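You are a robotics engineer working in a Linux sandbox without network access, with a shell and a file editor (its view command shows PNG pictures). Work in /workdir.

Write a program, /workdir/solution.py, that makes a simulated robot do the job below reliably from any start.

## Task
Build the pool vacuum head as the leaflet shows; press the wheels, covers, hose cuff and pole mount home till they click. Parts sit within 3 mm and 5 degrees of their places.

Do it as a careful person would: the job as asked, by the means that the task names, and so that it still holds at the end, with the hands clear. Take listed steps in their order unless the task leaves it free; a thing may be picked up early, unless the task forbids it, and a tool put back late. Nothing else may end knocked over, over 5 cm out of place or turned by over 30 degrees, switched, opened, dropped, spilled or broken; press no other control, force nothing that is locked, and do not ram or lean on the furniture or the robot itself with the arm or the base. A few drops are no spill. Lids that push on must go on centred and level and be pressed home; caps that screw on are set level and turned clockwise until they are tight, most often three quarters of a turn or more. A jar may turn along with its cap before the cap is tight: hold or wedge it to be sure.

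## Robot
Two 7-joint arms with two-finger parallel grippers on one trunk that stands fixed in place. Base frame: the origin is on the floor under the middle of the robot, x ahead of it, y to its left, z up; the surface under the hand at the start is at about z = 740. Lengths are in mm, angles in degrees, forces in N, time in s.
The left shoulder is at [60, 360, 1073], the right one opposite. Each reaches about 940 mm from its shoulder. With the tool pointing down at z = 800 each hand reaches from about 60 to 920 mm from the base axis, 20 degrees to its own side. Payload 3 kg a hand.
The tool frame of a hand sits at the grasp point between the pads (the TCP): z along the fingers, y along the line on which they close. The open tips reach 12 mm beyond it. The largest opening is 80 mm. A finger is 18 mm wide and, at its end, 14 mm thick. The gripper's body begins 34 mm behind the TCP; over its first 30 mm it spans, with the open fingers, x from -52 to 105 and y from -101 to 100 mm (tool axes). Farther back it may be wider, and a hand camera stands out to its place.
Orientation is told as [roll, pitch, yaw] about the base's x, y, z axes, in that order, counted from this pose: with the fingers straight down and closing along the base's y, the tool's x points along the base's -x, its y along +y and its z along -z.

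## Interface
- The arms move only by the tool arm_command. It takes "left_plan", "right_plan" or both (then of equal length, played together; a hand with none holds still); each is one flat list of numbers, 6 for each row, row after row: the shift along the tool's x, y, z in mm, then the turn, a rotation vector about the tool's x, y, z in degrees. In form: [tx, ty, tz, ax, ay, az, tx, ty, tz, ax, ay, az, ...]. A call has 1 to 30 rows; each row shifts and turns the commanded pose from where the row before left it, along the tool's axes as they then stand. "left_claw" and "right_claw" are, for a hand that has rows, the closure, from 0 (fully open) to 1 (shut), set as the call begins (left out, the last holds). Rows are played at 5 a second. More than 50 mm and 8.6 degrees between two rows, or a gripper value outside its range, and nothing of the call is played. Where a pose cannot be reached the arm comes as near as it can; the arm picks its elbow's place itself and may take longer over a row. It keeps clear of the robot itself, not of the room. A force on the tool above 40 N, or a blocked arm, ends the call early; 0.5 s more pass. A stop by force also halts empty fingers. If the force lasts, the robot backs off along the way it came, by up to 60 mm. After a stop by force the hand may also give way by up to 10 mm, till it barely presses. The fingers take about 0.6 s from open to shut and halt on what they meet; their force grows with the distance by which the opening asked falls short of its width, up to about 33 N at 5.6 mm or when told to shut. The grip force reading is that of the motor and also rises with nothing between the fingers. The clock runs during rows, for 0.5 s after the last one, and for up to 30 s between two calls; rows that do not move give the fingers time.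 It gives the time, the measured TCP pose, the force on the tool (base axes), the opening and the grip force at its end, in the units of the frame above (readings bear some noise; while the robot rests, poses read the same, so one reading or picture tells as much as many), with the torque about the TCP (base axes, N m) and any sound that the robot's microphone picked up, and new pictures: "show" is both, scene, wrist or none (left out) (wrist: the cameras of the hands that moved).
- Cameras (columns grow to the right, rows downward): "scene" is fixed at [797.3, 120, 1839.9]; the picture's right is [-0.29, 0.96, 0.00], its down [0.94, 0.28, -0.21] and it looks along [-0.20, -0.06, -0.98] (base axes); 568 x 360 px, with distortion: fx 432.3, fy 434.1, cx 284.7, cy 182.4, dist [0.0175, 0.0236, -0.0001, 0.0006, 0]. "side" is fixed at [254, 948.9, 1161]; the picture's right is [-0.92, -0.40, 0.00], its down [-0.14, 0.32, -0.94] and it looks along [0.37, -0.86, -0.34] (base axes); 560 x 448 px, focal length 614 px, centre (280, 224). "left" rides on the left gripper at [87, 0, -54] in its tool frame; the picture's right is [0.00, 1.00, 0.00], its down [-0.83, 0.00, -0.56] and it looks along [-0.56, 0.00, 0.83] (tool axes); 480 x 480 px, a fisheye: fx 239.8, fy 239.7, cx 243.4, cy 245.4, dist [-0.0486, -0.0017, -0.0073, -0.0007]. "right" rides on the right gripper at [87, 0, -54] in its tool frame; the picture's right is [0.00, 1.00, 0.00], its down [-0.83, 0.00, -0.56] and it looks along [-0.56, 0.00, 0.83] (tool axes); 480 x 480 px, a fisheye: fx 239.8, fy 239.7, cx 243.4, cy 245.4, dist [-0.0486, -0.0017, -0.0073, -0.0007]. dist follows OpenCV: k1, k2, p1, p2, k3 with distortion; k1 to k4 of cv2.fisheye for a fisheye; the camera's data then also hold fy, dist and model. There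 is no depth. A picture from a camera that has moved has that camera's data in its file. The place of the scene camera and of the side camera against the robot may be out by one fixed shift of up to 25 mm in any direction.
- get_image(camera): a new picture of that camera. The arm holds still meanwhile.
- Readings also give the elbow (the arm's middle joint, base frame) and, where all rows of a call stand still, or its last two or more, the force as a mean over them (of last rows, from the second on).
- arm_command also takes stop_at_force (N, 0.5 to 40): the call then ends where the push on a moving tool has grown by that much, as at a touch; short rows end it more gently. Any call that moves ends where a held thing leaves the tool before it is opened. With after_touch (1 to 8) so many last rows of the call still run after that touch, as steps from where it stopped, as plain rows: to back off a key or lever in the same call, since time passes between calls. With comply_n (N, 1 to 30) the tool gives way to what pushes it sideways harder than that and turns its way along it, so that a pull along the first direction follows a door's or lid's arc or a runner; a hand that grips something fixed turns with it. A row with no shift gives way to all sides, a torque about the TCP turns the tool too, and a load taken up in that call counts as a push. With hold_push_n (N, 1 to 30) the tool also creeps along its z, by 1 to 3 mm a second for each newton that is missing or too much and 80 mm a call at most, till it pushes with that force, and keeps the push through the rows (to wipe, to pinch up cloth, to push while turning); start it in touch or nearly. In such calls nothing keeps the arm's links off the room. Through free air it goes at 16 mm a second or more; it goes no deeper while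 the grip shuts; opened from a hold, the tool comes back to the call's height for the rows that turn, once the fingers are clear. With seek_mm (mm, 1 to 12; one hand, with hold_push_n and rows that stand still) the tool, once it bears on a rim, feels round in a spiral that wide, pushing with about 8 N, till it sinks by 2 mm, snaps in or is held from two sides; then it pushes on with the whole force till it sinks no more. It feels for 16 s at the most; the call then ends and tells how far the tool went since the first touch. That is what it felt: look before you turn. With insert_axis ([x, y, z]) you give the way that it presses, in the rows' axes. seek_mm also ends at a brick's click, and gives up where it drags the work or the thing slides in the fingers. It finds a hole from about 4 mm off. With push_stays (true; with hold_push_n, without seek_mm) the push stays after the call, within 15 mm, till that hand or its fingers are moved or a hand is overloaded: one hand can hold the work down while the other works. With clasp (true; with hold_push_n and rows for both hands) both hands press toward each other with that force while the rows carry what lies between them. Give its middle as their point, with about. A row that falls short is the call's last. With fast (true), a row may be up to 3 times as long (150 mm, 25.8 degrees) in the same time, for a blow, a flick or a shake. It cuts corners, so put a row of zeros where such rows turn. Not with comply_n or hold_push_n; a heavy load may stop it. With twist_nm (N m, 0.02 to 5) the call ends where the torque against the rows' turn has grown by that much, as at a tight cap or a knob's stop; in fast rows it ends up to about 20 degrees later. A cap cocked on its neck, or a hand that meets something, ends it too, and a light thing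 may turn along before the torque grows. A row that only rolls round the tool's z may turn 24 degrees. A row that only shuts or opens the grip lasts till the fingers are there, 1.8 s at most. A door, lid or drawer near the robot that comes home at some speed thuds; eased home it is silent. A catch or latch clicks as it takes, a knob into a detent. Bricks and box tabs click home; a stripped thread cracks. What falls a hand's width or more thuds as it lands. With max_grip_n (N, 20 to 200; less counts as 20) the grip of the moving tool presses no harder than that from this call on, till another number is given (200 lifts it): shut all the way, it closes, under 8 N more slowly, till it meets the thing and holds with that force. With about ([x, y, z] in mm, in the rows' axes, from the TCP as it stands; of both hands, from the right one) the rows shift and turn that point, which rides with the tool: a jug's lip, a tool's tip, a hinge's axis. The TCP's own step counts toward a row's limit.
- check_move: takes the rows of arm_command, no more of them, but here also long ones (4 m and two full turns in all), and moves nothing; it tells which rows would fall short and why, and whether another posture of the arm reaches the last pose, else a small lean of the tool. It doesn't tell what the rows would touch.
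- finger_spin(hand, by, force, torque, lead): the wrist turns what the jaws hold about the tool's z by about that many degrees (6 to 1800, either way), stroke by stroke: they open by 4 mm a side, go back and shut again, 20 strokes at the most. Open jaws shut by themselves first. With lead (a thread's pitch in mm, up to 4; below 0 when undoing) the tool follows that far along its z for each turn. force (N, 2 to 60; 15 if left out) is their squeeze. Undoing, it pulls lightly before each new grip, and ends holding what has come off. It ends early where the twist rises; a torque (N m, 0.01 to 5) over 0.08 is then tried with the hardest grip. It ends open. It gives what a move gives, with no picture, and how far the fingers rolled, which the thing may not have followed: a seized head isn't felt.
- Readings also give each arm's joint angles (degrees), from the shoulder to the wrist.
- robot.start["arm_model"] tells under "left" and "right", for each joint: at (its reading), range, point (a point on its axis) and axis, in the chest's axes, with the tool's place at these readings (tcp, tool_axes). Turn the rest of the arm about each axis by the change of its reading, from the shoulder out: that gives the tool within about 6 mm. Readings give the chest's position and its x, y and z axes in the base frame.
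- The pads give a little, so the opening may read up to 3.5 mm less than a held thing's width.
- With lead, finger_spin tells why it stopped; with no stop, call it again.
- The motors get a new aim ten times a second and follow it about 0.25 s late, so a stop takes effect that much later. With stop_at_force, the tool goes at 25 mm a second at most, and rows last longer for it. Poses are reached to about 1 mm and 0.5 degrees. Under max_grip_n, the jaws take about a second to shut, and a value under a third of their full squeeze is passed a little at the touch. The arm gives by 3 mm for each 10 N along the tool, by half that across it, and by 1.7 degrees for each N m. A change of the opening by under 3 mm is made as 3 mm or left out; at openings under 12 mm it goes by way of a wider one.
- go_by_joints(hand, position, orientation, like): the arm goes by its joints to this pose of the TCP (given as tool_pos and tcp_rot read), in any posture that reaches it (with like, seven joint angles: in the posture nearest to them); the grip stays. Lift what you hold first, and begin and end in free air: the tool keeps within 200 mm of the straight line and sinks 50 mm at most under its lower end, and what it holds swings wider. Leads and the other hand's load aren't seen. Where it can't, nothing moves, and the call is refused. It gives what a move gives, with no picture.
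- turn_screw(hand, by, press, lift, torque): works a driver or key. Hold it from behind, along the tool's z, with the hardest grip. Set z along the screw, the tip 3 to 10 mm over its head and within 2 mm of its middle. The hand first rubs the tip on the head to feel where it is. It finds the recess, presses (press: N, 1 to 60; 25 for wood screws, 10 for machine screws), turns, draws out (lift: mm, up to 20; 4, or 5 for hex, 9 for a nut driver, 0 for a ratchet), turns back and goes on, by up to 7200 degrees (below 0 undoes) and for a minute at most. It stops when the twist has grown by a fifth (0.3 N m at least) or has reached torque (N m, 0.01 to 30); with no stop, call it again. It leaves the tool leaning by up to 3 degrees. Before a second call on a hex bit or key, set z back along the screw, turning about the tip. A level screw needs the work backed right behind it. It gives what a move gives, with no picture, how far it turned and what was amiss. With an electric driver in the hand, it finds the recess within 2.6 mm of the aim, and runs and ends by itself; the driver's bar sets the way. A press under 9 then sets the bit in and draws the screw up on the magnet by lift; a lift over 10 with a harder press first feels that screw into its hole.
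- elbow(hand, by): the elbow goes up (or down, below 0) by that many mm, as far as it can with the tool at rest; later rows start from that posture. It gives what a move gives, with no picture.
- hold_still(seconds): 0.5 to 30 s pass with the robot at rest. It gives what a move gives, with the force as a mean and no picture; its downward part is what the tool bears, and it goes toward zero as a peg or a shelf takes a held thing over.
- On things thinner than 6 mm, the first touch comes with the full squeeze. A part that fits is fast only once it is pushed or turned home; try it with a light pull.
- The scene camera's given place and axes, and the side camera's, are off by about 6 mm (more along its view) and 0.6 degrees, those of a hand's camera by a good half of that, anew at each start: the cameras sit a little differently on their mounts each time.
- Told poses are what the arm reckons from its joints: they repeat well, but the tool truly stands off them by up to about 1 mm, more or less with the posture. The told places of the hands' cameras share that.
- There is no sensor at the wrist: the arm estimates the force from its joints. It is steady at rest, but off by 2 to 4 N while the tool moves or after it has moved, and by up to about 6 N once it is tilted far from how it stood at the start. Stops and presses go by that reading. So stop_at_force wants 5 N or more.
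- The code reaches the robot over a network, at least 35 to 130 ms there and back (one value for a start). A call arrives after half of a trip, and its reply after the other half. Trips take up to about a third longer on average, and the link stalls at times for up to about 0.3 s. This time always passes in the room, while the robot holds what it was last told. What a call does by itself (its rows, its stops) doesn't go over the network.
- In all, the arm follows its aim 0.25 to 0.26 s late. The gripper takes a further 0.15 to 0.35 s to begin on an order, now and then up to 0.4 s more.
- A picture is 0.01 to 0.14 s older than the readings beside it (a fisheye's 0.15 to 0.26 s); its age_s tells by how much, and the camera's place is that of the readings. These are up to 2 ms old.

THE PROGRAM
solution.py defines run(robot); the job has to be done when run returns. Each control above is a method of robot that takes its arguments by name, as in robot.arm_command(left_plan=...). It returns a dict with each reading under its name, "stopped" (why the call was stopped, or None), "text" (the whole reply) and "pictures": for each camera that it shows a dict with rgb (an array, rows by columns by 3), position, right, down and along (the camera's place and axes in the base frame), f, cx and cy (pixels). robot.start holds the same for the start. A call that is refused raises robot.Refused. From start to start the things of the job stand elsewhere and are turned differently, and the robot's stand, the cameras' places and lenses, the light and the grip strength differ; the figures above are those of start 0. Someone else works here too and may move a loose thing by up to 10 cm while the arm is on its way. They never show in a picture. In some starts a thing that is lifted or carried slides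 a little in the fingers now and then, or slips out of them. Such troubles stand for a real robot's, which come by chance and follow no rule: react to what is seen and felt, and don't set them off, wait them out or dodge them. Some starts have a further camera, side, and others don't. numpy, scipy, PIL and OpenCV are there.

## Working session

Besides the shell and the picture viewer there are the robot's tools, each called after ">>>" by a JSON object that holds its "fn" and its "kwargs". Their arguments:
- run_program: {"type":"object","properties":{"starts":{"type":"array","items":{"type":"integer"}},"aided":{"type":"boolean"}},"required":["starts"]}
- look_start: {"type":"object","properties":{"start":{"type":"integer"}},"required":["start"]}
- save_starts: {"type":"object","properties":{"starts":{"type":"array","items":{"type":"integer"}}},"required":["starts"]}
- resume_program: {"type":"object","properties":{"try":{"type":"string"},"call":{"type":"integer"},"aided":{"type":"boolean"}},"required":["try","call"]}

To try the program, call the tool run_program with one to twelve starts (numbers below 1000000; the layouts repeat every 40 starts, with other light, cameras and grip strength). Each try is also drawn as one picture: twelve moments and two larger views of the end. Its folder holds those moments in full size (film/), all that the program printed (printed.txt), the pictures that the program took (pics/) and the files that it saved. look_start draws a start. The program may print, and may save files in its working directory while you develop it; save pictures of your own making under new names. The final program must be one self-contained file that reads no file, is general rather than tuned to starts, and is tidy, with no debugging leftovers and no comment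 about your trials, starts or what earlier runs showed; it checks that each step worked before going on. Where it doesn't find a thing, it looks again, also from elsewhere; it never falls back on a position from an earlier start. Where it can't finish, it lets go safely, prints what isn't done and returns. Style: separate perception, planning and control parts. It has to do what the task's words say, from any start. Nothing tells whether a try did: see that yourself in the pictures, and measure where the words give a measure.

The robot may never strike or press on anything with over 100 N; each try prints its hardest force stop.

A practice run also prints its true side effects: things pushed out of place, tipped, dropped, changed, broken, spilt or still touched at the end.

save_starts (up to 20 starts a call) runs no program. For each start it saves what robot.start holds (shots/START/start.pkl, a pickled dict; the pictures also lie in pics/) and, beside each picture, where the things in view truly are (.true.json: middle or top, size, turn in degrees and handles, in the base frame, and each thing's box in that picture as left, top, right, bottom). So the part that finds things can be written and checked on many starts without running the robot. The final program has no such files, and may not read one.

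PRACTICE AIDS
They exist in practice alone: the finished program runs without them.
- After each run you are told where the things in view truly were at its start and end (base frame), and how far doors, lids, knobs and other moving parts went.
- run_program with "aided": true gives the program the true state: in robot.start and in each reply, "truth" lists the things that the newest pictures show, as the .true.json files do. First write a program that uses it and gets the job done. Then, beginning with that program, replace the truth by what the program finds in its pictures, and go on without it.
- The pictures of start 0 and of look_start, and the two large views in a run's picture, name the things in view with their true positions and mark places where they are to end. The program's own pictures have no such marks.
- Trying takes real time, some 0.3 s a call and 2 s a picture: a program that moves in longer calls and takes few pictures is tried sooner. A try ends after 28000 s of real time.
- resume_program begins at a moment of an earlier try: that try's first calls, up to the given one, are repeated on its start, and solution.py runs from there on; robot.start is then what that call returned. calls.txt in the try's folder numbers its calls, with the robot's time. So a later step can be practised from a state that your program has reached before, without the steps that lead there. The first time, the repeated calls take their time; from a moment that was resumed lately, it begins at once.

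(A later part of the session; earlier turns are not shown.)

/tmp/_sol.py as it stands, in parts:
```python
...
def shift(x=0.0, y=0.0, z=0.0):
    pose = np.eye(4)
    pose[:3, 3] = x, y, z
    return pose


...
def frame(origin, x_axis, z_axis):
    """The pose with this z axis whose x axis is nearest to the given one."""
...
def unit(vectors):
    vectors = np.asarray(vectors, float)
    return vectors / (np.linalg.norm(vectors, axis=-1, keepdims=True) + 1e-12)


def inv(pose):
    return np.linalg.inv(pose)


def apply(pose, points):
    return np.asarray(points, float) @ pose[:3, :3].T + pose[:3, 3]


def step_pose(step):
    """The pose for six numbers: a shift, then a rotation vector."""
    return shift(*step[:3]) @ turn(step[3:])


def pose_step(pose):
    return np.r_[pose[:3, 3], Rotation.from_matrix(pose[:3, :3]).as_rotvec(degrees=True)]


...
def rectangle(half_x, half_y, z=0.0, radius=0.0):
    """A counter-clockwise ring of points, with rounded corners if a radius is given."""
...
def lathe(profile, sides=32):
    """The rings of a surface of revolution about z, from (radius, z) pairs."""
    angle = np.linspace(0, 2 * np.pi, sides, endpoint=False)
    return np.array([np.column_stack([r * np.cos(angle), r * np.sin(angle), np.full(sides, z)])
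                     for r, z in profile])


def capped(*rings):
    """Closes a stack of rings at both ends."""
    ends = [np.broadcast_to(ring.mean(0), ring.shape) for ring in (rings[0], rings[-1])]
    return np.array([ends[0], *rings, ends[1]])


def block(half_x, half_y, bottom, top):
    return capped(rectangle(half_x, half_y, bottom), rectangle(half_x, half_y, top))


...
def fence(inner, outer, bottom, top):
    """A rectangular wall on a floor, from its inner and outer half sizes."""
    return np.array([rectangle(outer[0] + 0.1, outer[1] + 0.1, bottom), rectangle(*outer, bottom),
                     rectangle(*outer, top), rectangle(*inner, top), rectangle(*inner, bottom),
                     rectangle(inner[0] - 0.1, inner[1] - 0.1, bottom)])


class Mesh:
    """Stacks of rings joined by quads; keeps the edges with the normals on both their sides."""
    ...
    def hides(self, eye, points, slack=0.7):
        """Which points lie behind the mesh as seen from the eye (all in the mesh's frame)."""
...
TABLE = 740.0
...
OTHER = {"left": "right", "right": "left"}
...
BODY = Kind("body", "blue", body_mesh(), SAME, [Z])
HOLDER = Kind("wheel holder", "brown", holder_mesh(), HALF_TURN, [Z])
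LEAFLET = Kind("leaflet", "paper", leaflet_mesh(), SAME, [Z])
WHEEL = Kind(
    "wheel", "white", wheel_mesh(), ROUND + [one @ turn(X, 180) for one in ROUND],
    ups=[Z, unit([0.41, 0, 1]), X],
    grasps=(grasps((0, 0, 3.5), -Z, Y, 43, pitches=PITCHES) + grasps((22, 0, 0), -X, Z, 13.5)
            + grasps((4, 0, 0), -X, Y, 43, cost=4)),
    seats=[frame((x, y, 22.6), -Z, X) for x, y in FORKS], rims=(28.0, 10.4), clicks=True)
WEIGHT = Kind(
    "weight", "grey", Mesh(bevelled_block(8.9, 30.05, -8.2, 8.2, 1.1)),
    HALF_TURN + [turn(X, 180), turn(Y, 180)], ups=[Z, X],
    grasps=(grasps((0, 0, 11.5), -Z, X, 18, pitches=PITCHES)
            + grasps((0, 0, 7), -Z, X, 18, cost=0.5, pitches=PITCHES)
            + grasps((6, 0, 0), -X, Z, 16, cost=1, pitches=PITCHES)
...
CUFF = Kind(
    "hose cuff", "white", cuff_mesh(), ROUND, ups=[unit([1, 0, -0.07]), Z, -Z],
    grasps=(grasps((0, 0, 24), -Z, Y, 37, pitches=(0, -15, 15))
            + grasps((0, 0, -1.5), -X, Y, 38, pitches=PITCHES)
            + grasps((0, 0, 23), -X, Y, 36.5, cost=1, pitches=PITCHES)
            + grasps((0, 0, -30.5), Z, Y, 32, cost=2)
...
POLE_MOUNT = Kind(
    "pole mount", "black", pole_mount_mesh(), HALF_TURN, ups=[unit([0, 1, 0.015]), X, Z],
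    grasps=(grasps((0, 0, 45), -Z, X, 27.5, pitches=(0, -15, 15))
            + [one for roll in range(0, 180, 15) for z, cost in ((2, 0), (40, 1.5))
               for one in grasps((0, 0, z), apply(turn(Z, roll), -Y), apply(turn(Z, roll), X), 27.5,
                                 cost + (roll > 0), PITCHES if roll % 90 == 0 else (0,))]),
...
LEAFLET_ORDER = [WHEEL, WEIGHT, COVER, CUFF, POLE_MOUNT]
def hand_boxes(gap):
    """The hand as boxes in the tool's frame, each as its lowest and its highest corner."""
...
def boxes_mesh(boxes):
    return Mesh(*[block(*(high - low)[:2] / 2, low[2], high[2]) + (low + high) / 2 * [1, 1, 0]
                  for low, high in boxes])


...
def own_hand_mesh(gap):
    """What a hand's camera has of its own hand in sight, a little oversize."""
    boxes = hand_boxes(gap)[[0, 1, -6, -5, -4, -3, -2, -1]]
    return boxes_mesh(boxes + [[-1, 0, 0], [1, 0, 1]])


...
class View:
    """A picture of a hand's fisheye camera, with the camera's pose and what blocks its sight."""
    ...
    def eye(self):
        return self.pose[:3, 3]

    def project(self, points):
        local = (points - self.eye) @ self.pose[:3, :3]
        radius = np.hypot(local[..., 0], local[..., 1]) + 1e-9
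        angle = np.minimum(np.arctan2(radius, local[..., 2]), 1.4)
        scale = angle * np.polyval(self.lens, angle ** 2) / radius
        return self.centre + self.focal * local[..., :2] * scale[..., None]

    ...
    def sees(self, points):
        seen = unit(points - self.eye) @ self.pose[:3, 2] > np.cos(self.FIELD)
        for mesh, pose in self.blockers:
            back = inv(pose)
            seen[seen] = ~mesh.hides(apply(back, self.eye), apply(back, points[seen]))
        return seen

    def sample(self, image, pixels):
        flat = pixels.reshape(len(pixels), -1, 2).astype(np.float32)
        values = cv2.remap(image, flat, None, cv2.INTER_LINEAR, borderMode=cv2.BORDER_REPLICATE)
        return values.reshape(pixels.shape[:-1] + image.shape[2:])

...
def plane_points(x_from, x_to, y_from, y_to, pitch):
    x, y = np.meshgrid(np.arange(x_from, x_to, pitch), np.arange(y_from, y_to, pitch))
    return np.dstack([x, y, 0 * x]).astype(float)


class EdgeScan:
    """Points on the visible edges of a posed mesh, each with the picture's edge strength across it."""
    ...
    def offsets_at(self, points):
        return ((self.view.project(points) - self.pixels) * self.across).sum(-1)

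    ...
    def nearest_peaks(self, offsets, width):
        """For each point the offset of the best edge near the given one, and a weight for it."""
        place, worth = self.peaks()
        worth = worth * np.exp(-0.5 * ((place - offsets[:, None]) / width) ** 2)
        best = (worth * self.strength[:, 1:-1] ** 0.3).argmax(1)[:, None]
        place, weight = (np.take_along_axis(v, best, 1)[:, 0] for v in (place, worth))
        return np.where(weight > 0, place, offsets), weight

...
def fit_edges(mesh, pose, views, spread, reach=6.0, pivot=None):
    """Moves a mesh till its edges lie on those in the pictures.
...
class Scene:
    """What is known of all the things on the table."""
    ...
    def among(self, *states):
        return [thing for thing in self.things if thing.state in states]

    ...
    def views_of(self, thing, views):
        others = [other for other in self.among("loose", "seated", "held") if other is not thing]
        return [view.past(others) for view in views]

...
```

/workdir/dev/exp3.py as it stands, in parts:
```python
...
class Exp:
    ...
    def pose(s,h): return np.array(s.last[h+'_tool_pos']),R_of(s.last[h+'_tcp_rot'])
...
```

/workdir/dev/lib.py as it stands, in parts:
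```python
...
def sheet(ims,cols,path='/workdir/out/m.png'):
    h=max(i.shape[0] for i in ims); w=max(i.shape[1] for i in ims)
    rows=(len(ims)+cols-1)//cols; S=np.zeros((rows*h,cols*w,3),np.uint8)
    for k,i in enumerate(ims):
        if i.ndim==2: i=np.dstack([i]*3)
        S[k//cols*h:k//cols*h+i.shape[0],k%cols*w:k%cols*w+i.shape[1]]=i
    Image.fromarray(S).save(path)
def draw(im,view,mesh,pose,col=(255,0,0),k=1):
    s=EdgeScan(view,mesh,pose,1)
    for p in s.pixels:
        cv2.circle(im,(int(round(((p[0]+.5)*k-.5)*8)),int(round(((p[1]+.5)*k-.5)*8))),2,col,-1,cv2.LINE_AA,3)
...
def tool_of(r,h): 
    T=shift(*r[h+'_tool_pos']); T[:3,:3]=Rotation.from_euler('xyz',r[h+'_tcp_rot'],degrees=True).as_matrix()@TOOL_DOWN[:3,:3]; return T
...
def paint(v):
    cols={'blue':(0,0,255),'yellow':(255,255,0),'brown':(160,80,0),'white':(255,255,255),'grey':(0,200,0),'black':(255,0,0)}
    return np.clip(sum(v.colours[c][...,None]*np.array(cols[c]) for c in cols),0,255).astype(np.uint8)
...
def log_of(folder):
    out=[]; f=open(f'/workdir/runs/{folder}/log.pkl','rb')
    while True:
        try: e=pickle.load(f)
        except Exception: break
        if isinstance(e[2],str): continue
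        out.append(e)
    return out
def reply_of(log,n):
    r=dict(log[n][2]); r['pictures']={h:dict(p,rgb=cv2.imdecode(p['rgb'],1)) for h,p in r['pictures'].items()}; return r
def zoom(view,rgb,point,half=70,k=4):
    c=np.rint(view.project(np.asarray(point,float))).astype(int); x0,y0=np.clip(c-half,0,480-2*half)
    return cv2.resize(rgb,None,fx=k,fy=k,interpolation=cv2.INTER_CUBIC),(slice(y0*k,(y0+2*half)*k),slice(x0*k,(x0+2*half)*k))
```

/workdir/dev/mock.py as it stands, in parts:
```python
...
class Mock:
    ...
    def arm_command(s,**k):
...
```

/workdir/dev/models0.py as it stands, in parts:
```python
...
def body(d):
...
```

```bash
cd /workdir/dev; cat >> lib.py <<'EOF'
KINDS={k.name:k for k in LEAFLET_ORDER+[BODY,HOLDER,LEAFLET]}
class Run:
    def __init__(s,folder):
        s.log=log_of(folder); p=f'/workdir/runs/{folder}/states.pkl'
        s.states=pickle.load(open(p,'rb')) if os.path.exists(p) else {n-1:e[3] for n,e in enumerate(s.log) if len(e)>3}
        s.mounts=s.states[max(s.states)]['mounts']
    def scene(s,n):
        sc=Scene()
        for t,(k,st,P,seat) in zip(sc.things,s.states[n]['things']): t.state,t.pose,t.seat=st,P,seat
        return sc
    def reply(s,n): return reply_of(s.log,n)
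    def view(s,n,h=None):
        r=s.reply(n); h=h or next(iter(r['pictures'])); o=OTHER[h]
        v=View(r['pictures'][h],s.mounts[h],[(own_hand_mesh(r[h+'_finger_gap']),tool_of(r,h)),(boxes_mesh(hand_boxes(r[o+'_finger_gap'])),tool_of(r,o))])
        v.rgb=r['pictures'][h]['rgb']; v.hand=h; v.tool=tool_of(r,h); return v
    def looks(s): return [n for n,e in enumerate(s.log) if n and e[2]['pictures'] and n in s.states]
    def crop(s,n,point,things=(),half=70,k=4,h=None):
        v=s.view(n,h); im,sl=zoom(v,v.rgb,point,half,k)
        for mesh,P in things: draw(im,v,mesh,P,k=k)
        return im[sl]
EOF
cat > t3.py <<'EOF'
from lib import *
R=Run('010_start2'); ims=[]
for n in (502,555,608):
    sc=R.scene(n); t=sc.things[-1]; p=apply(sc.body.pose,[0,43,30])
    ims.append((R.crop(n,p,[],55,4),R.crop(n,p,[(t.kind.mesh,t.pose),(BODY.mesh,sc.body.pose)],55,4)))
sheet([a for a,b in ims]+[b for a,b in ims],3)
EOF
python t3.py
```

```text
(no output)
```

View /workdir/out/m.png

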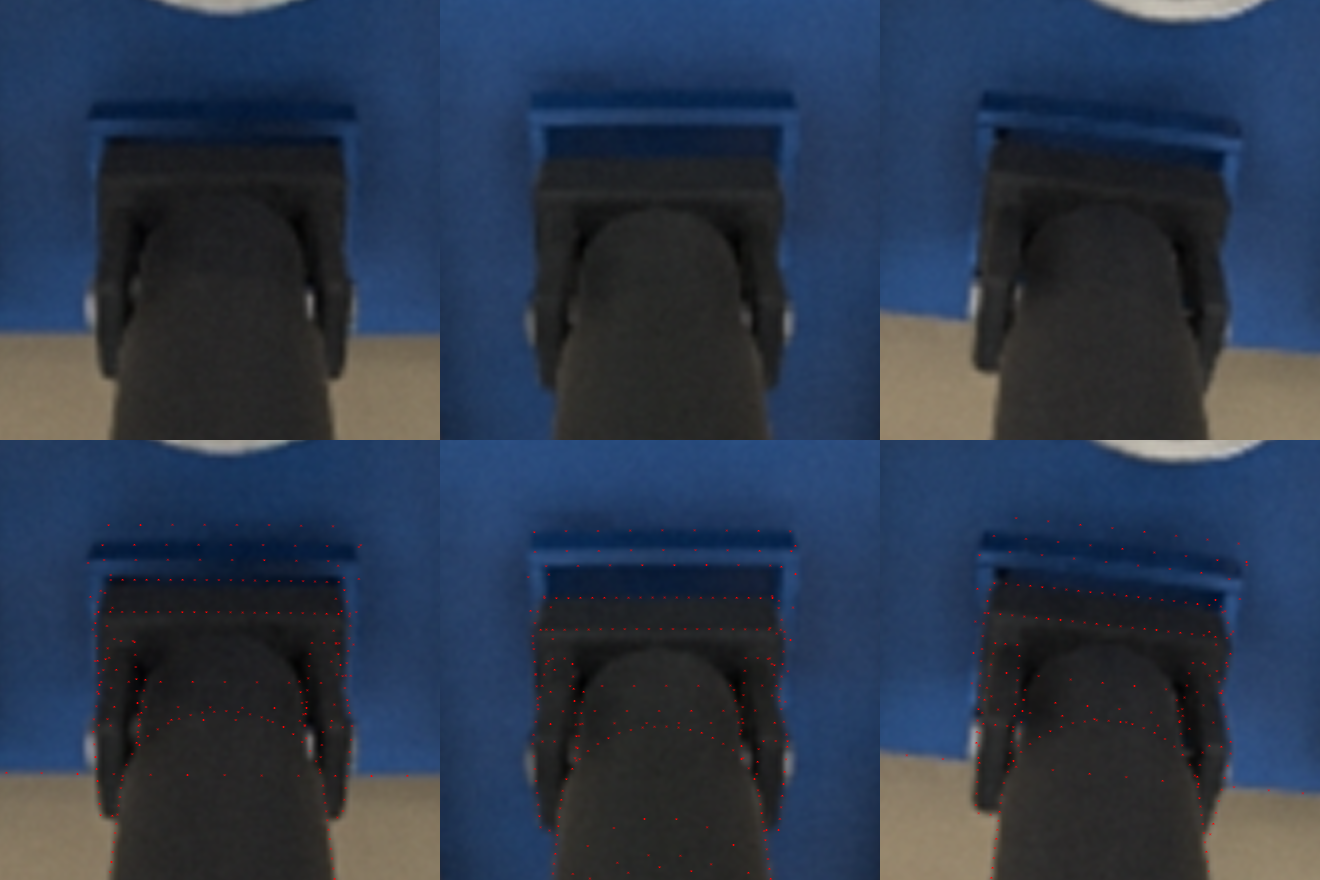

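```bash
cd /workdir/dev; cat > refine_body.py <<'EOF'
from lib import *
P0=dict(px=150.2,py=80.2,sy0=30.3,sy1=57.6,sx=20.6,st=2.6,sh=21.9,cy=-26.2,ci=16.75,co=20.3,ch=24.8,kx=68.1,ky=33.8,kix=10,kiy=31.1,kt=2.6,kh=18.85,fx=122.1,fy=46.1,plate=13.0)
def mesh_of(p):
    PL=p['plate']
    stacks=[capped(rectangle(p['px'],p['py'],8.3,16),rectangle(p['px'],p['py'],PL,16))]
    slot=np.array([rectangle(8.3,22.2,PL+0.01),rectangle(8.2,22.1,PL+0.01),rectangle(8.2,22.1,PL-0.2)])
    prong=np.array([[4.3,PL,0],[13,PL,0],[8.9,30,0],[6.1,30,0],[4.3,26.3,0]])
    for place in [(a*p['fx'],b*p['fy']) for a in (-1,1) for b in (-1,1)]:
        stacks.append(apply(shift(*place),slot))
        for side in (-10.9,10.9):
            cheek=shift(*place)@shift(x=side)
            stacks.append(apply(cheek,block(2.6,4.5,PL,18.9)))
            stacks+=[apply(cheek@frame((0,0,0),way*Y,way*X),capped(prong-2.6*Z,prong+2.6*Z)) for way in (1,-1)]
    for x,y in [(a*p['kx'],b*p['ky']) for a in (-1,1) for b in (-1,1)]:
        stacks.append(apply(shift(x,y),fence((p['kix'],p['kiy']),(p['kix']+p['kt'],p['kiy']+p['kt']),PL,p['kh'])[2:]))
        if y>0: stacks.append(apply(shift(x),fence((p['kix']+p['kt']-.6,p['ky']+p['kiy']+p['kt']-.5),(p['kix']+p['kt'],p['ky']+p['kiy']+p['kt']),PL,p['kh'])[:4]))
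    stacks.append(apply(shift(0,p['cy']),lathe([(p['co']+.1,PL),(p['co'],PL),(p['co'],p['ch']),(p['ci'],p['ch']),(p['ci'],PL)])))
    h=(p['sy1']-p['sy0'])/2
    stacks.append(apply(shift(0,p['sy0']+h),fence((p['sx'],h),(p['sx']+p['st'],h+p['st']),PL,p['sh'])))
    return Mesh(*stacks)
data=[]
for f,last in (('010_start2',200),('010_start1',180),('009_start3',180)):
    R=Run(f)
    for n in R.looks():
        if n>last or n<19: continue
        sc=R.scene(max(n,32)); 
        for h in R.log[n][2]['pictures']:
            v=sc.views_of(sc.body,[R.view(n,h)])[0]
            if np.linalg.norm(v.eye-sc.body.pose[:3,3])<260 and v.sees(apply(sc.body.pose,[[0,43,20],[0,-26,20]])).all(): data.append([v,sc.body.pose])
print(len(data))
p=dict(P0); keys=[k for k in p if k not in ('px',)]
for it in range(4):
    m=mesh_of(p); ms=[mesh_of({**p,k:p[k]+.01}) for k in keys]; assert all(len(x.start)==len(m.start) for x in ms)
    H=np.eye(len(keys))/2.0**2; g=np.zeros(len(keys))
    for d in data:
        v=d[0]; f=fit_edges(m,d[1],[v],[2,2,1,.4,.4,.6],6); d[1]=P=f.pose
        s=EdgeScan(v,m,P,4); pl,w=s.nearest_peaks(np.zeros(len(s.points)),1.5 if it<2 else 1)
        J=np.column_stack([s.offsets_at(apply(P,x.start[s.edge]+s.share[:,None]*(x.end-x.start)[s.edge]))/.01 for x in ms])
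        K=np.column_stack([s.offsets_at(apply(P@step_pose(.01*e),s.points))/.01 for e in np.eye(6)])
        A=(K.T*w)@K+np.diag([.5,.5,2,10,10,5]); B=(J.T*w)@K
        H+=(J.T*w)@J-B@np.linalg.solve(A,B.T); g+=(J.T*w)@pl-B@np.linalg.solve(A,(K.T*w)@pl)
    dlt=np.linalg.solve(H,g)
    for k,x in zip(keys,dlt): p[k]+=x
    print({k:round(float(x),2) for k,x in p.items()})
EOF
python refine_body.py
```

```text
54
{'px': 150.2, 'py': 80.09, 'sy0': 30.39, 'sy1': 57.63, 'sx': 20.43, 'st': 2.61, 'sh': 21.51, 'cy': -26.06, 'ci': 16.72, 'co': 20.12, 'ch': 24.56, 'kx': 67.99, 'ky': 33.74, 'kix': 10.01, 'kiy': 31.05, 'kt': 2.62, 'kh': 18.57, 'fx': 122.09, 'fy': 46.05, 'plate': 12.69}
{'px': 150.2, 'py': 80.06, 'sy0': 30.39, 'sy1': 57.61, 'sx': 20.4, 'st': 2.6, 'sh': 21.34, 'cy': -26.04, 'ci': 16.71, 'co': 20.1, 'ch': 24.4, 'kx': 67.96, 'ky': 33.72, 'kix': 10.01, 'kiy': 31.04, 'kt': 2.62, 'kh': 18.42, 'fx': 122.06, 'fy': 46.03, 'plate': 12.54}
{'px': 150.2, 'py': 80.07, 'sy0': 30.4, 'sy1': 57.59, 'sx': 20.42, 'st': 2.66, 'sh': 21.51, 'cy': -26.02, 'ci': 16.7, 'co': 20.13, 'ch': 24.51, 'kx': 67.98, 'ky': 33.71, 'kix': 10.0, 'kiy': 31.05, 'kt': 2.65, 'kh': 18.58, 'fx': 122.04, 'fy': 46.02, 'plate': 12.62}
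{'px': 150.2, 'py': 80.07, 'sy0': 30.4, 'sy1': 57.56, 'sx': 20.43, 'st': 2.7, 'sh': 21.6, 'cy': -26.02, 'ci': 16.71, 'co': 20.14, 'ch': 24.55, 'kx': 67.99, 'ky': 33.7, 'kix': 9.99, 'kiy': 31.05, 'kt': 2.67, 'kh': 18.64, 'fx': 122.04, 'fy': 46.02, 'plate': 12.66}
```

```bash
cd /workdir/dev; cat > t3.py <<'EOF'
from lib import *
R=Run('010_start2'); ims=[]
def boost(im): return np.clip((im.astype(float)/255)**0.7*255*1.9-50,0,255).astype(np.uint8)
for n in (600,608,623):
    sc=R.scene(n); t=sc.things[-1]; p=apply(t.pose,[0,0,-30])
    ims.append((boost(R.crop(n,p,[],55,4)),boost(R.crop(n,p,[(t.kind.mesh,t.pose)],55,4))))
sheet([a for a,b in ims]+[b for a,b in ims],3)
EOF
python t3.py
```

```text
(no output)
```

View /workdir/out/m.png

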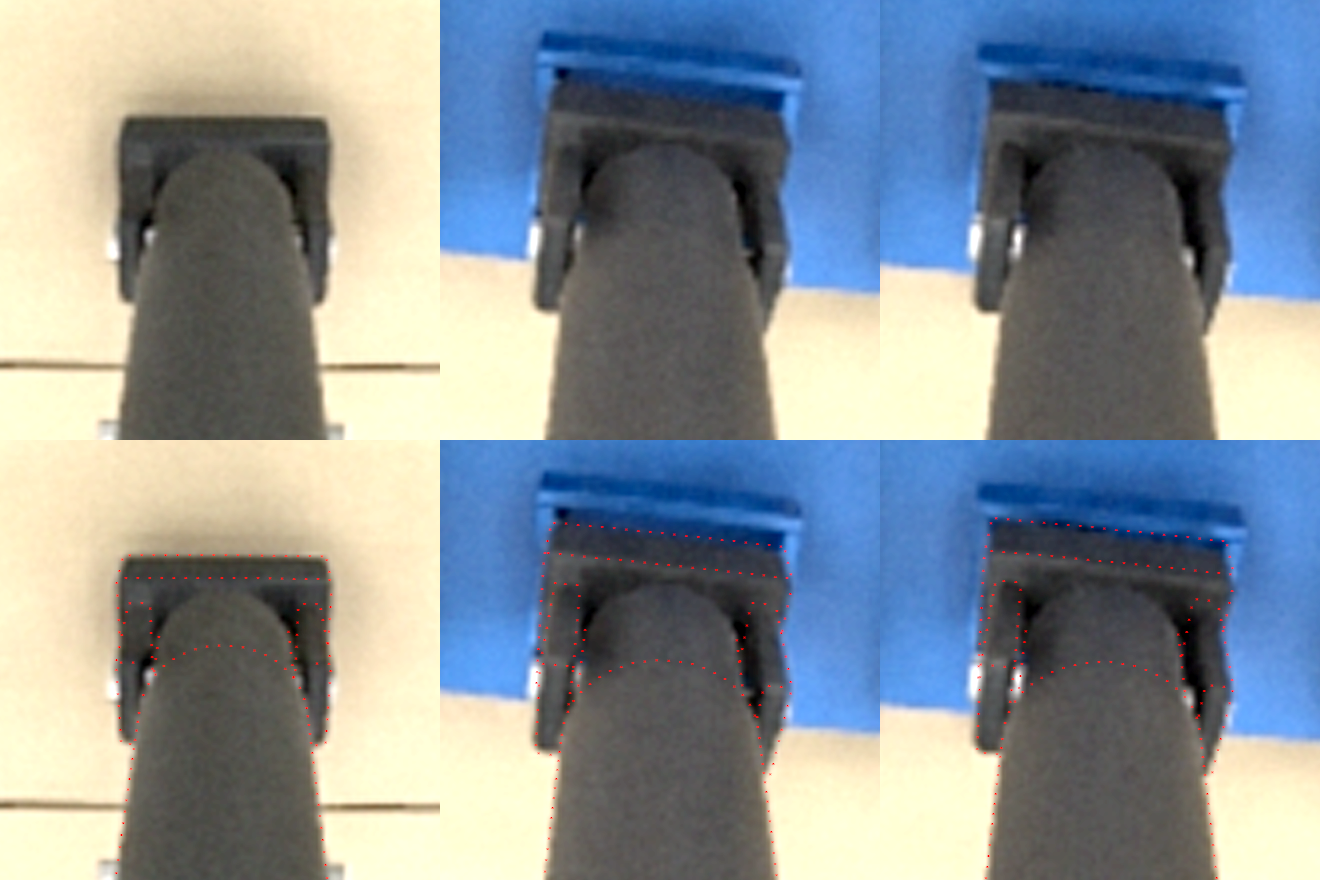

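```bash
cd /workdir/dev; cat > t3.py <<'EOF'
from lib import *
R=Run('010_start2'); ims=[]
def boost(im): return np.clip((im.astype(float)/255)**0.8*255*1.6-20,0,255).astype(np.uint8)
for n in (270,296,322):
    sc=R.scene(n); t=sc.among('held')[0]; p=apply(t.pose,[0,0,-10]); print(pose_step(inv(sc.body.pose)@t.pose).round(1))
    ims.append((boost(R.crop(n,p,[],120,2)),boost(R.crop(n,p,[(t.kind.mesh,t.pose),(BODY.mesh,sc.body.pose)],120,2))))
sheet([a for a,b in ims]+[b for a,b in ims],3)
EOF
python t3.py; grep -E "#(26[5-9]|27[0-9]|28[0-9]|29[0-9]) " ../runs/010_start2/trace.txt | grep follow
```

```text
[67.2 33.  33.3 -0.4 -0.2 -0.9]
[66.9 34.8 30.7  0.3  0.   0.2]
[68.3 32.7 32.9 -0.5 -0.1  0.2]
 626.1 #268    follow body 1 True q0.73 601.9 118.6 741.0 d -0.4 -1.8 0.4 0.2deg
 630.2 #270    follow body 1 True q0.77 601.9 118.2 741.4 d 0.0 -0.3 0.4 0.1deg
 635.2 #274    follow body 1 True q0.80 602.1 118.4 741.4 d 0.2 0.1 -0.0 0.0deg
 652.9 #285    follow body 1 True q0.79 602.1 118.2 741.4 d 0.0 -0.2 0.1 0.0deg
 673.2 #296    follow body 1 True q0.77 602.0 118.3 741.3 d -0.1 0.1 -0.1 0.0deg
```

View /workdir/out/m.png

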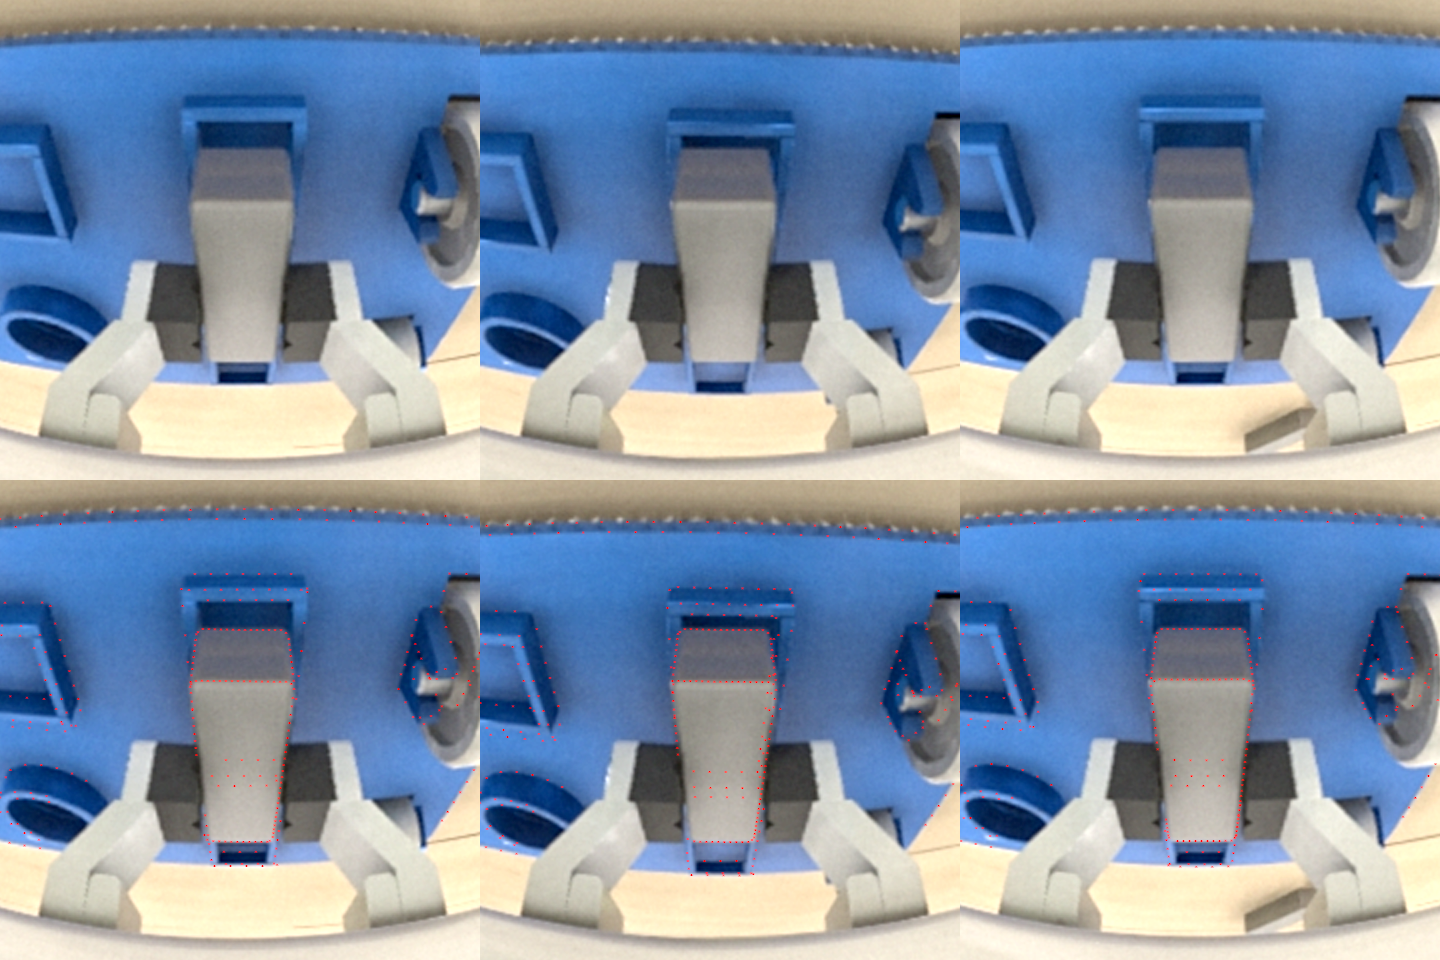

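```bash
cd /workdir; cat > solution.py <<'EOF'
import numpy as np
from scipy.spatial.transform import Rotation
def run(robot):
    r=robot.start
    h='right' if r['right_finger_gap']<40 else 'left'
    print(h,r['clock'],r[h+'_tool_pos'],r[h+'_tcp_rot'])
    for i in range(2):
        r=robot.arm_command(**{h+'_plan':[0.0]*6*3},hold_push_n=10,seek_mm=4,insert_axis=[0,0,1])
        print(r['clock'],r[h+'_tool_pos'],r[h+'_tcp_rot'],r[h+'_wrist_force'],r['stopped'])
        print([l for l in r['text'].split('\n') if not l.startswith(('left','right','chest','clock','stopped'))])
EOF
```

```text
(no output)
```

>>> {"fn": "resume_program", "kwargs": {"try": "010_start2", "call": 272}}

```text
start 2: the program ran to its end; ended at 655 s after 2 calls; force stops 0; side effects: vac weight is still touched; picture: runs/011_start2/film.png
truly, at the start (base frame, mm): vacuum head body middle [603.0, 119.0, 755.0], turned -90.0 degrees; ballast weight middle [640.0, -148.0, 748.0], turned 147.0 degrees; ballast weight middle [461.0, -204.0, 748.0], turned -123.0 degrees; ballast weight middle [729.0, 19.0, 748.0], turned 152.0 degrees; ballast weight middle [639.0, -68.0, 748.0], turned -75.0 degrees; wheel middle [762.0, 325.0, 754.0], turned -18.0 degrees; wheel middle [373.0, 398.0, 754.0], turned -107.0 degrees; wheel middle [428.0, 194.0, 754.0], turned -56.0 degrees; wheel middle [419.0, 33.0, 754.0], turned -116.0 degrees; weight cover middle [611.0, -250.0, 750.0], turned -93.0 degrees; weight cover middle [488.0, -401.0, 750.0], turned 88.0 degrees; hose cuff middle [652.0, 541.0, 761.0], turned -53.0 degrees; pole mount middle [747.0, 203.0, 754.0], turned -173.0 degrees; wheel holder middle [590.0, 355.0, 758.0], turned -90.0 degrees; leaflet middle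 [925.0, 17.0, 873.0], turned -86.0 degrees
truly, at the end (base frame, mm): vacuum head body middle [601.0, 117.0, 755.0], turned -89.0 degrees; ballast weight middle [636.0, 49.0, 761.0], turned -90.0 degrees; ballast weight middle [461.0, -204.0, 748.0], turned -123.0 degrees; ballast weight middle [635.0, 186.0, 761.0], turned -89.0 degrees; ballast weight middle [639.0, -68.0, 748.0], turned -75.0 degrees; wheel middle [649.0, -4.0, 763.0], turned 90.0 degrees; wheel middle [557.0, -6.0, 763.0], turned -89.0 degrees; wheel middle [553.0, 238.0, 763.0], turned -89.0 degrees; wheel middle [645.0, 240.0, 763.0], turned 91.0 degrees; weight cover middle [611.0, -250.0, 750.0], turned -93.0 degrees; weight cover middle [488.0, -401.0, 750.0], turned 88.0 degrees; hose cuff middle [652.0, 541.0, 761.0], turned -53.0 degrees; pole mount middle [747.0, 203.0, 754.0], turned -173.0 degrees; leaflet middle [925.0, 17.0, 873.0], turned -86.0 degrees; wheel holder middle [590.0, 355.0, 758.0], turned -90.0 degrees
right 633.5 [634.9, 48.8, 779.1] [-0.3, -1.0, -179.2]
637.4 [635.0, 49.9, 773.1] [-0.2, -0.7, -179.3] [0.0, 0.2, 1.8] stopped in row 3 (right hand): it sank and bears again, or is held from two sides; the commanded pose is now the measured one
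['the right tool went since the first touch: [0.0, 1.2, -5.9]']
654.5 [634.6, 49.2, 773.4] [-0.4, -0.5, 179.9] [1.8, -0.8, 8.1] None
['the right tool went since the first touch: [-0.6, -0.8, 0.0]']
```

>>> {"fn": "resume_program", "kwargs": {"try": "010_start2", "call": 504}}

```text
start 2: the program ran to its end; ended at 1146 s after 2 calls; force stops 0; side effects: none; picture: runs/012_start2/film.png
truly, at the start (base frame, mm): vacuum head body middle [603.0, 119.0, 755.0], turned -90.0 degrees; ballast weight middle [640.0, -148.0, 748.0], turned 147.0 degrees; ballast weight middle [461.0, -204.0, 748.0], turned -123.0 degrees; ballast weight middle [729.0, 19.0, 748.0], turned 152.0 degrees; ballast weight middle [639.0, -68.0, 748.0], turned -75.0 degrees; wheel middle [762.0, 325.0, 754.0], turned -18.0 degrees; wheel middle [373.0, 398.0, 754.0], turned -107.0 degrees; wheel middle [428.0, 194.0, 754.0], turned -56.0 degrees; wheel middle [419.0, 33.0, 754.0], turned -116.0 degrees; weight cover middle [611.0, -250.0, 750.0], turned -93.0 degrees; weight cover middle [488.0, -401.0, 750.0], turned 88.0 degrees; hose cuff middle [652.0, 541.0, 761.0], turned -53.0 degrees; pole mount middle [747.0, 203.0, 754.0], turned -173.0 degrees; wheel holder middle [590.0, 355.0, 758.0], turned -90.0 degrees; leaflet middle [925.0, 17.0, 873.0], turned -86.0 degrees
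truly, at the end (base frame, mm): vacuum head body middle [603.0, 118.0, 755.0], turned -90.0 degrees; ballast weight middle [330.0, 520.0, 748.0], turned 120.0 degrees; ballast weight middle [637.0, 49.0, 761.0], turned 90.0 degrees; ballast weight middle [637.0, 186.0, 761.0], turned -90.0 degrees; ballast weight middle [639.0, -68.0, 748.0], turned -75.0 degrees; wheel middle [648.0, -4.0, 763.0], turned 89.0 degrees; wheel middle [556.0, -4.0, 763.0], turned -90.0 degrees; wheel middle [557.0, 240.0, 763.0], turned -90.0 degrees; wheel middle [649.0, 240.0, 763.0], turned 90.0 degrees; weight cover middle [603.0, 50.0, 763.0], turned -90.0 degrees; weight cover middle [603.0, 186.0, 765.0], turned -90.0 degrees; hose cuff middle [583.0, 112.0, 788.0], turned 146.0 degrees; pole mount middle [645.0, 118.0, 812.0], turned 100.0 degrees; wheel holder middle [590.0, 355.0, 758.0], turned -90.0 degrees; leaflet middle [925.0, 17.0, 873.0], turned -86.0 degrees
right 1121.3 [330.3, -519.7, 1030.3] [0.2, 0.2, -29.7]
1133.9 [329.7, -519.6, 950.4] [0.2, 0.2, -29.7] [-0.1, -0.4, 3.0] None
[]
1146.4 [330.5, -519.3, 870.3] [0.2, 0.2, -29.7] [0.5, -0.2, 1.9] None
[]
```

```bash
cd /workdir/dev; cat > t3.py <<'EOF'
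from lib import *
R=Run('010_start2'); ims=[]
def boost(im): return np.clip((im.astype(float)/255)**0.8*255*1.4-10,0,255).astype(np.uint8)
for n,h in ((470,'left'),(476,'left'),(489,'right')):
    sc=R.scene(n); t=sc.among('held')[0]; p=apply(t.pose,[0,0,0])
    ims.append(boost(R.crop(n,p,[(t.kind.mesh,t.pose)],120,2,h)))
for n in (200,207):
    v=R.view(n); ims.append(v.rgb)
ims.append(paint(v))
sheet(ims,3)
EOF
python t3.py
```

```text
(no output)
```

View /workdir/out/m.png

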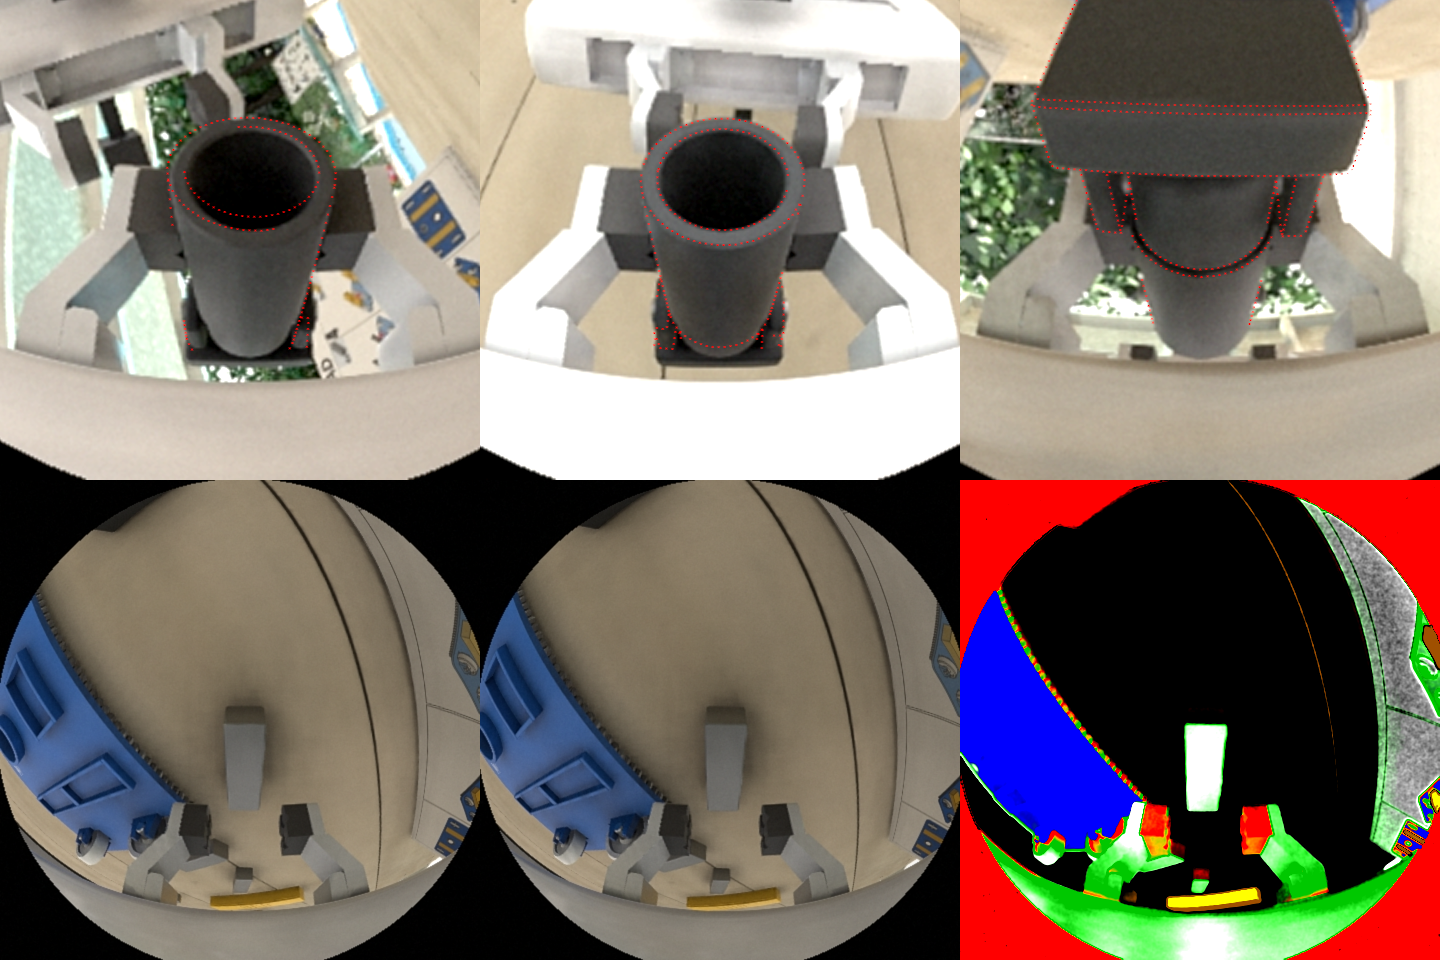

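```bash
cd /workdir/dev; cat > t4.py <<'EOF'
from lib import *
import collections
def maps(self,rgb):
    red, green, blue = np.log(cv2.GaussianBlur(rgb, (0, 0), 0.8) + 4).transpose(2, 0, 1)
    light, warm = (red + green + blue) / 3, red - blue
    around = self.eye * [1, 1, 0] + TABLE * Z + plane_points(-350, 350, -350, 350, 10).reshape(-1, 3)
    pixels = np.vstack([self.centre, self.project(around[self.sees(around)])])
    tints = self.sample(warm, pixels)
    tints = tints[(tints > 0.06) & (tints < 0.6)]
    t0=(np.median(tints) if len(tints) else 0.25)
    warm = warm - t0
    bare = (np.abs(warm) < 0.07) * (light > 3.5).astype(np.float32)
    bare=cv2.erode(bare,np.ones((5,5)))
    b=self.sample(bare,pixels)>0.5
    usual = np.median(self.sample(light, pixels)[b]) if b.any() else 4.8
    bare*=(light>usual-0.45)
    loc = ((cv2.GaussianBlur(light * bare, (0, 0), 30) + 2e-2 * usual) / (cv2.GaussianBlur(bare, (0, 0), 30) + 2e-2))
    return warm,light-loc,light-usual,t0
S=collections.defaultdict(list); T0=collections.defaultdict(list)
for f in ('010_start2','010_start1','009_start3'):
    R=Run(f)
    for n in R.looks():
        sc=R.scene(max(n,32))
        for h in R.log[n][2]['pictures']:
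            v=R.view(n,h); w,l,g,t0=maps(v,v.rgb.astype(np.float32)); T0[f,h].append(t0)
            for t in sc.among('loose','seated'):
                if t.kind not in (WHEEL,WEIGHT,CUFF,POLE_MOUNT) or np.linalg.norm(v.eye-t.pose[:3,3])>420: continue
                vv=sc.views_of(t,[v])[0]; pts,nr=t.kind.mesh.surface; pts,nr=pts[::5],nr[::5]
                eye=apply(inv(t.pose),v.eye); fa=(unit(eye-pts)*nr).sum(1); ok=(fa>0.4)&~t.kind.mesh.hides(eye,pts); tot=ok.sum(); ok[ok]=vv.sees(apply(t.pose,pts[ok]))
                if ok.sum()<0.6*tot or ok.sum()<10: continue
                px=v.project(apply(t.pose,pts[ok]))
                S[t.kind.name,t.state].append([np.median(v.sample(m,px)) for m in (w,l,g)]+[np.percentile(v.sample(l,px),q) for q in (20,80)])
for k,a in sorted(S.items()):
    a=np.array(a); print(k,len(a))
    for i,nm in enumerate(['warm','local','global','l20','l80']): print('   ',nm,np.percentile(a[:,i],[0,2,10,50,90,98,100]).round(2))
for k,a in T0.items(): print(k,np.percentile(a,[0,5,50,95,100]).round(2))
EOF
python t4.py
```

```text
('hose cuff', 'loose') 15
    warm [-0.22 -0.22 -0.21 -0.2  -0.17 -0.16 -0.16]
    local [-0.09 -0.06  0.02  0.26  0.35  0.4   0.42]
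    global [-0.06 -0.03  0.04  0.16  0.28  0.34  0.36]
    l20 [-0.55 -0.52 -0.41 -0.08  0.18  0.24  0.26]
    l80 [0.18 0.19 0.22 0.37 0.43 0.47 0.47]
('hose cuff', 'seated') 15
    warm [-0.22 -0.22 -0.22 -0.21 -0.17 -0.09 -0.06]
    local [-0.39 -0.32 -0.09  0.22  0.25  0.27  0.28]
    global [-0.45 -0.33 -0.02  0.19  0.22  0.23  0.23]
    l20 [-0.87 -0.71 -0.26  0.11  0.16  0.19  0.2 ]
    l80 [-0.02 -0.01  0.07  0.28  0.32  0.33  0.33]
('pole mount', 'loose') 65
    warm [-0.31 -0.31 -0.29 -0.27 -0.22 -0.19 -0.18]
    local [-1.59 -1.2  -1.13 -0.86 -0.73 -0.71 -0.71]
    global [-1.64 -1.26 -1.17 -0.94 -0.84 -0.81 -0.79]
    l20 [-2.59 -2.5  -1.6  -1.24 -1.02 -0.9  -0.87]
    l80 [-1.05 -1.04 -0.88 -0.7  -0.64 -0.63 -0.61]
('pole mount', 'seated') 1
    warm [-0.32 -0.32 -0.32 -0.32 -0.32 -0.32 -0.32]
    local [-1.05 -1.05 -1.05 -1.05 -1.05 -1.05 -1.05]
    global [-1.14 -1.14 -1.14 -1.14 -1.14 -1.14 -1.14]
    l20 [-2.21 -2.21 -2.21 -2.21 -2.21 -2.21 -2.21]
    l80 [-0.95 -0.95 -0.95 -0.95 -0.95 -0.95 -0.95]
('weight', 'loose') 318
    warm [-0.28 -0.27 -0.26 -0.19 -0.08 -0.04 -0.03]
    local [-0.75 -0.7  -0.61 -0.26 -0.1   0.03  0.04]
    global [-0.76 -0.71 -0.64 -0.31 -0.15 -0.1  -0.02]
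    l20 [-0.88 -0.84 -0.81 -0.68 -0.19 -0.08  0.  ]
    l80 [-0.64 -0.61 -0.4  -0.17 -0.07  0.06  0.07]
('weight', 'seated') 86
    warm [-0.95 -0.88 -0.77 -0.38 -0.26 -0.24 -0.23]
    local [-1.01 -0.97 -0.87 -0.34 -0.14 -0.1   0.02]
    global [-1.07 -1.   -0.92 -0.37 -0.2  -0.15 -0.13]
    l20 [-1.25 -1.18 -1.1  -0.95 -0.22 -0.14 -0.12]
    l80 [-0.75 -0.73 -0.63 -0.21 -0.09 -0.04  0.04]
('wheel', 'loose') 102
    warm [-0.23 -0.23 -0.22 -0.21 -0.2  -0.17 -0.14]
    local [-0.03 -0.01  0.13  0.21  0.29  0.35  0.4 ]
    global [-0.08 -0.03  0.02  0.16  0.22  0.25  0.29]
    l20 [-0.36 -0.26 -0.08  0.05  0.2   0.24  0.28]
    l80 [0.07 0.13 0.23 0.3  0.37 0.41 0.46]
('wheel', 'seated') 321
    warm [-0.37 -0.33 -0.31 -0.24 -0.22 -0.21 -0.19]
    local [-0.59 -0.52 -0.43 -0.19  0.35  0.42  0.44]
    global [-0.58 -0.49 -0.43 -0.18  0.23  0.28  0.33]
    l20 [-0.96 -0.88 -0.79 -0.53  0.15  0.25  0.39]
    l80 [-0.26 -0.02  0.1   0.27  0.42  0.48  0.52]
('010_start2', 'left') [0.28 0.28 0.29 0.3  0.3 ]
('010_start2', 'right') [0.2  0.32 0.33 0.33 0.34]
('010_start1', 'left') [0.25 0.25 0.26 0.27 0.27]
('010_start1', 'right') [0.3  0.3  0.31 0.32 0.32]
('009_start3', 'left') [0.25 0.25 0.26 0.26 0.26]
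('009_start3', 'right') [0.3  0.31 0.31 0.33 0.33]
```

```bash
cd /workdir/dev; cat > t5.py <<'EOF'
from lib import *
f=open('/workdir/runs/010_start1/log.pkl','rb'); n=-1
while True:
    e=pickle.load(f)
    if not isinstance(e[2],str): n+=1
    if n==0: print(np.array(e[2]['arm_model']['left']['range']))
    if 541<=n<=552 and e[0]=='go_by_joints':
        print(n,np.round(e[1]['position']),np.round(e[1]['orientation']),np.round(e[1]['like']), e[2] if isinstance(e[2],str) else np.round(e[2]['left_joint angles']))
    if n>552: break
EOF
python t5.py; grep -l REFUSED ../runs/01*/trace.txt ../runs/009*/trace.txt
```

```text
[[-164.  164.]
 [ -99.   99.]
 [-164.  164.]
 [   6.  174.]
 [-164.  164.]
 [ -33.  179.]
 [-209.  119.]]
541 [203. 582. 836.] [ -4. -26. 177.] [ -40.   -8.   -9.  169.  -40.   39. -197.] [ -39.   -8.  -11.  170.  -41.   38. -197.]
544 [187. 635. 980.] [ 0. -0. 65.] [ -6. -71. -61. 163. -57.  79.  44.] [ -7. -70. -61. 164. -57.  78.  44.]
545 [137. 630. 910.] [  0.   0. 125.] [-15. -77. -76. 170. -74.  80. 100.] it found no way there; nothing moved
546 [168. 639. 957.] [-5. -0. 95.] [-11. -78. -68. 167. -65.  79.  72.] [-13. -74. -67. 167. -63.  75.  70.]
546 [137. 630. 910.] [  0.   0. 125.] [-15. -77. -76. 170. -74.  80. 100.] it found no way there; nothing moved
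546 [137. 630. 910.] [  0.   0. 125.] [-15. -77. -76. 170. -74.  80. 100.] it found no way there; nothing moved
547 [161. 641. 948.] [ -7.   1. 111.] [-14. -81. -71. 168. -69.  77.  85.] [-16. -76. -70. 168. -66.  73.  84.]
547 [137. 630. 910.] [  0.   0. 125.] [-15. -77. -76. 170. -74.  80. 100.] it found no way there; nothing moved
547 [137. 630. 910.] [  0.   0. 125.] [-15. -77. -76. 170. -74.  80. 100.] it found no way there; nothing moved
547 [156. 647. 946.] [ -9.   2. 119.] [-15. -82. -73. 168. -70.  76.  92.] it found no way there; nothing moved
548 [164. 647. 957.] [-11.   2. 114.] [-16. -81. -71. 168. -68.  74.  87.] [-18. -77. -70. 168. -65.  70.  85.]
548 [148. 647. 935.] [ -7.   2. 124.] [-15. -82. -75. 168. -72.  79.  97.] it found no way there; nothing moved
549 [187. 635. 980.] [ 0. -0. 65.] [ -6. -71. -61. 163. -57.  79.  44.] [ -7. -70. -61. 164. -57.  78.  44.]
550 [137. 630. 910.] [  0.   0. 125.] [-15. -77. -76. 170. -74.  80. 100.] it found no way there; nothing moved
551 [168. 638. 957.] [-5. -0. 95.] [-11. -78. -68. 167. -65.  79.  72.] [-13. -74. -67. 167. -63.  75.  70.]
551 [137. 630. 910.] [  0.   0. 125.] [-15. -77. -76. 170. -74.  80. 100.] it found no way there; nothing moved
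551 [137. 630. 910.] [  0.   0. 125.] [-15. -77. -76. 170. -74.  80. 100.] it found no way there; nothing moved
552 [161. 641. 948.] [ -7.   1. 111.] [-14. -81. -72. 168. -68.  77.  85.] [-16. -76. -70. 168. -66.  73.  83.]
552 [137. 630. 910.] [  0.   0. 125.] [-15. -77. -76. 170. -74.  80. 100.] it found no way there; nothing moved
552 [137. 630. 910.] [  0.   0. 125.] [-15. -77. -76. 170. -74.  80. 100.] it found no way there; nothing moved
552 [156. 647. 946.] [ -9.   2. 119.] [-16. -82. -73. 168. -70.  76.  92.] it found no way there; nothing moved
../runs/010_start1/trace.txt
```

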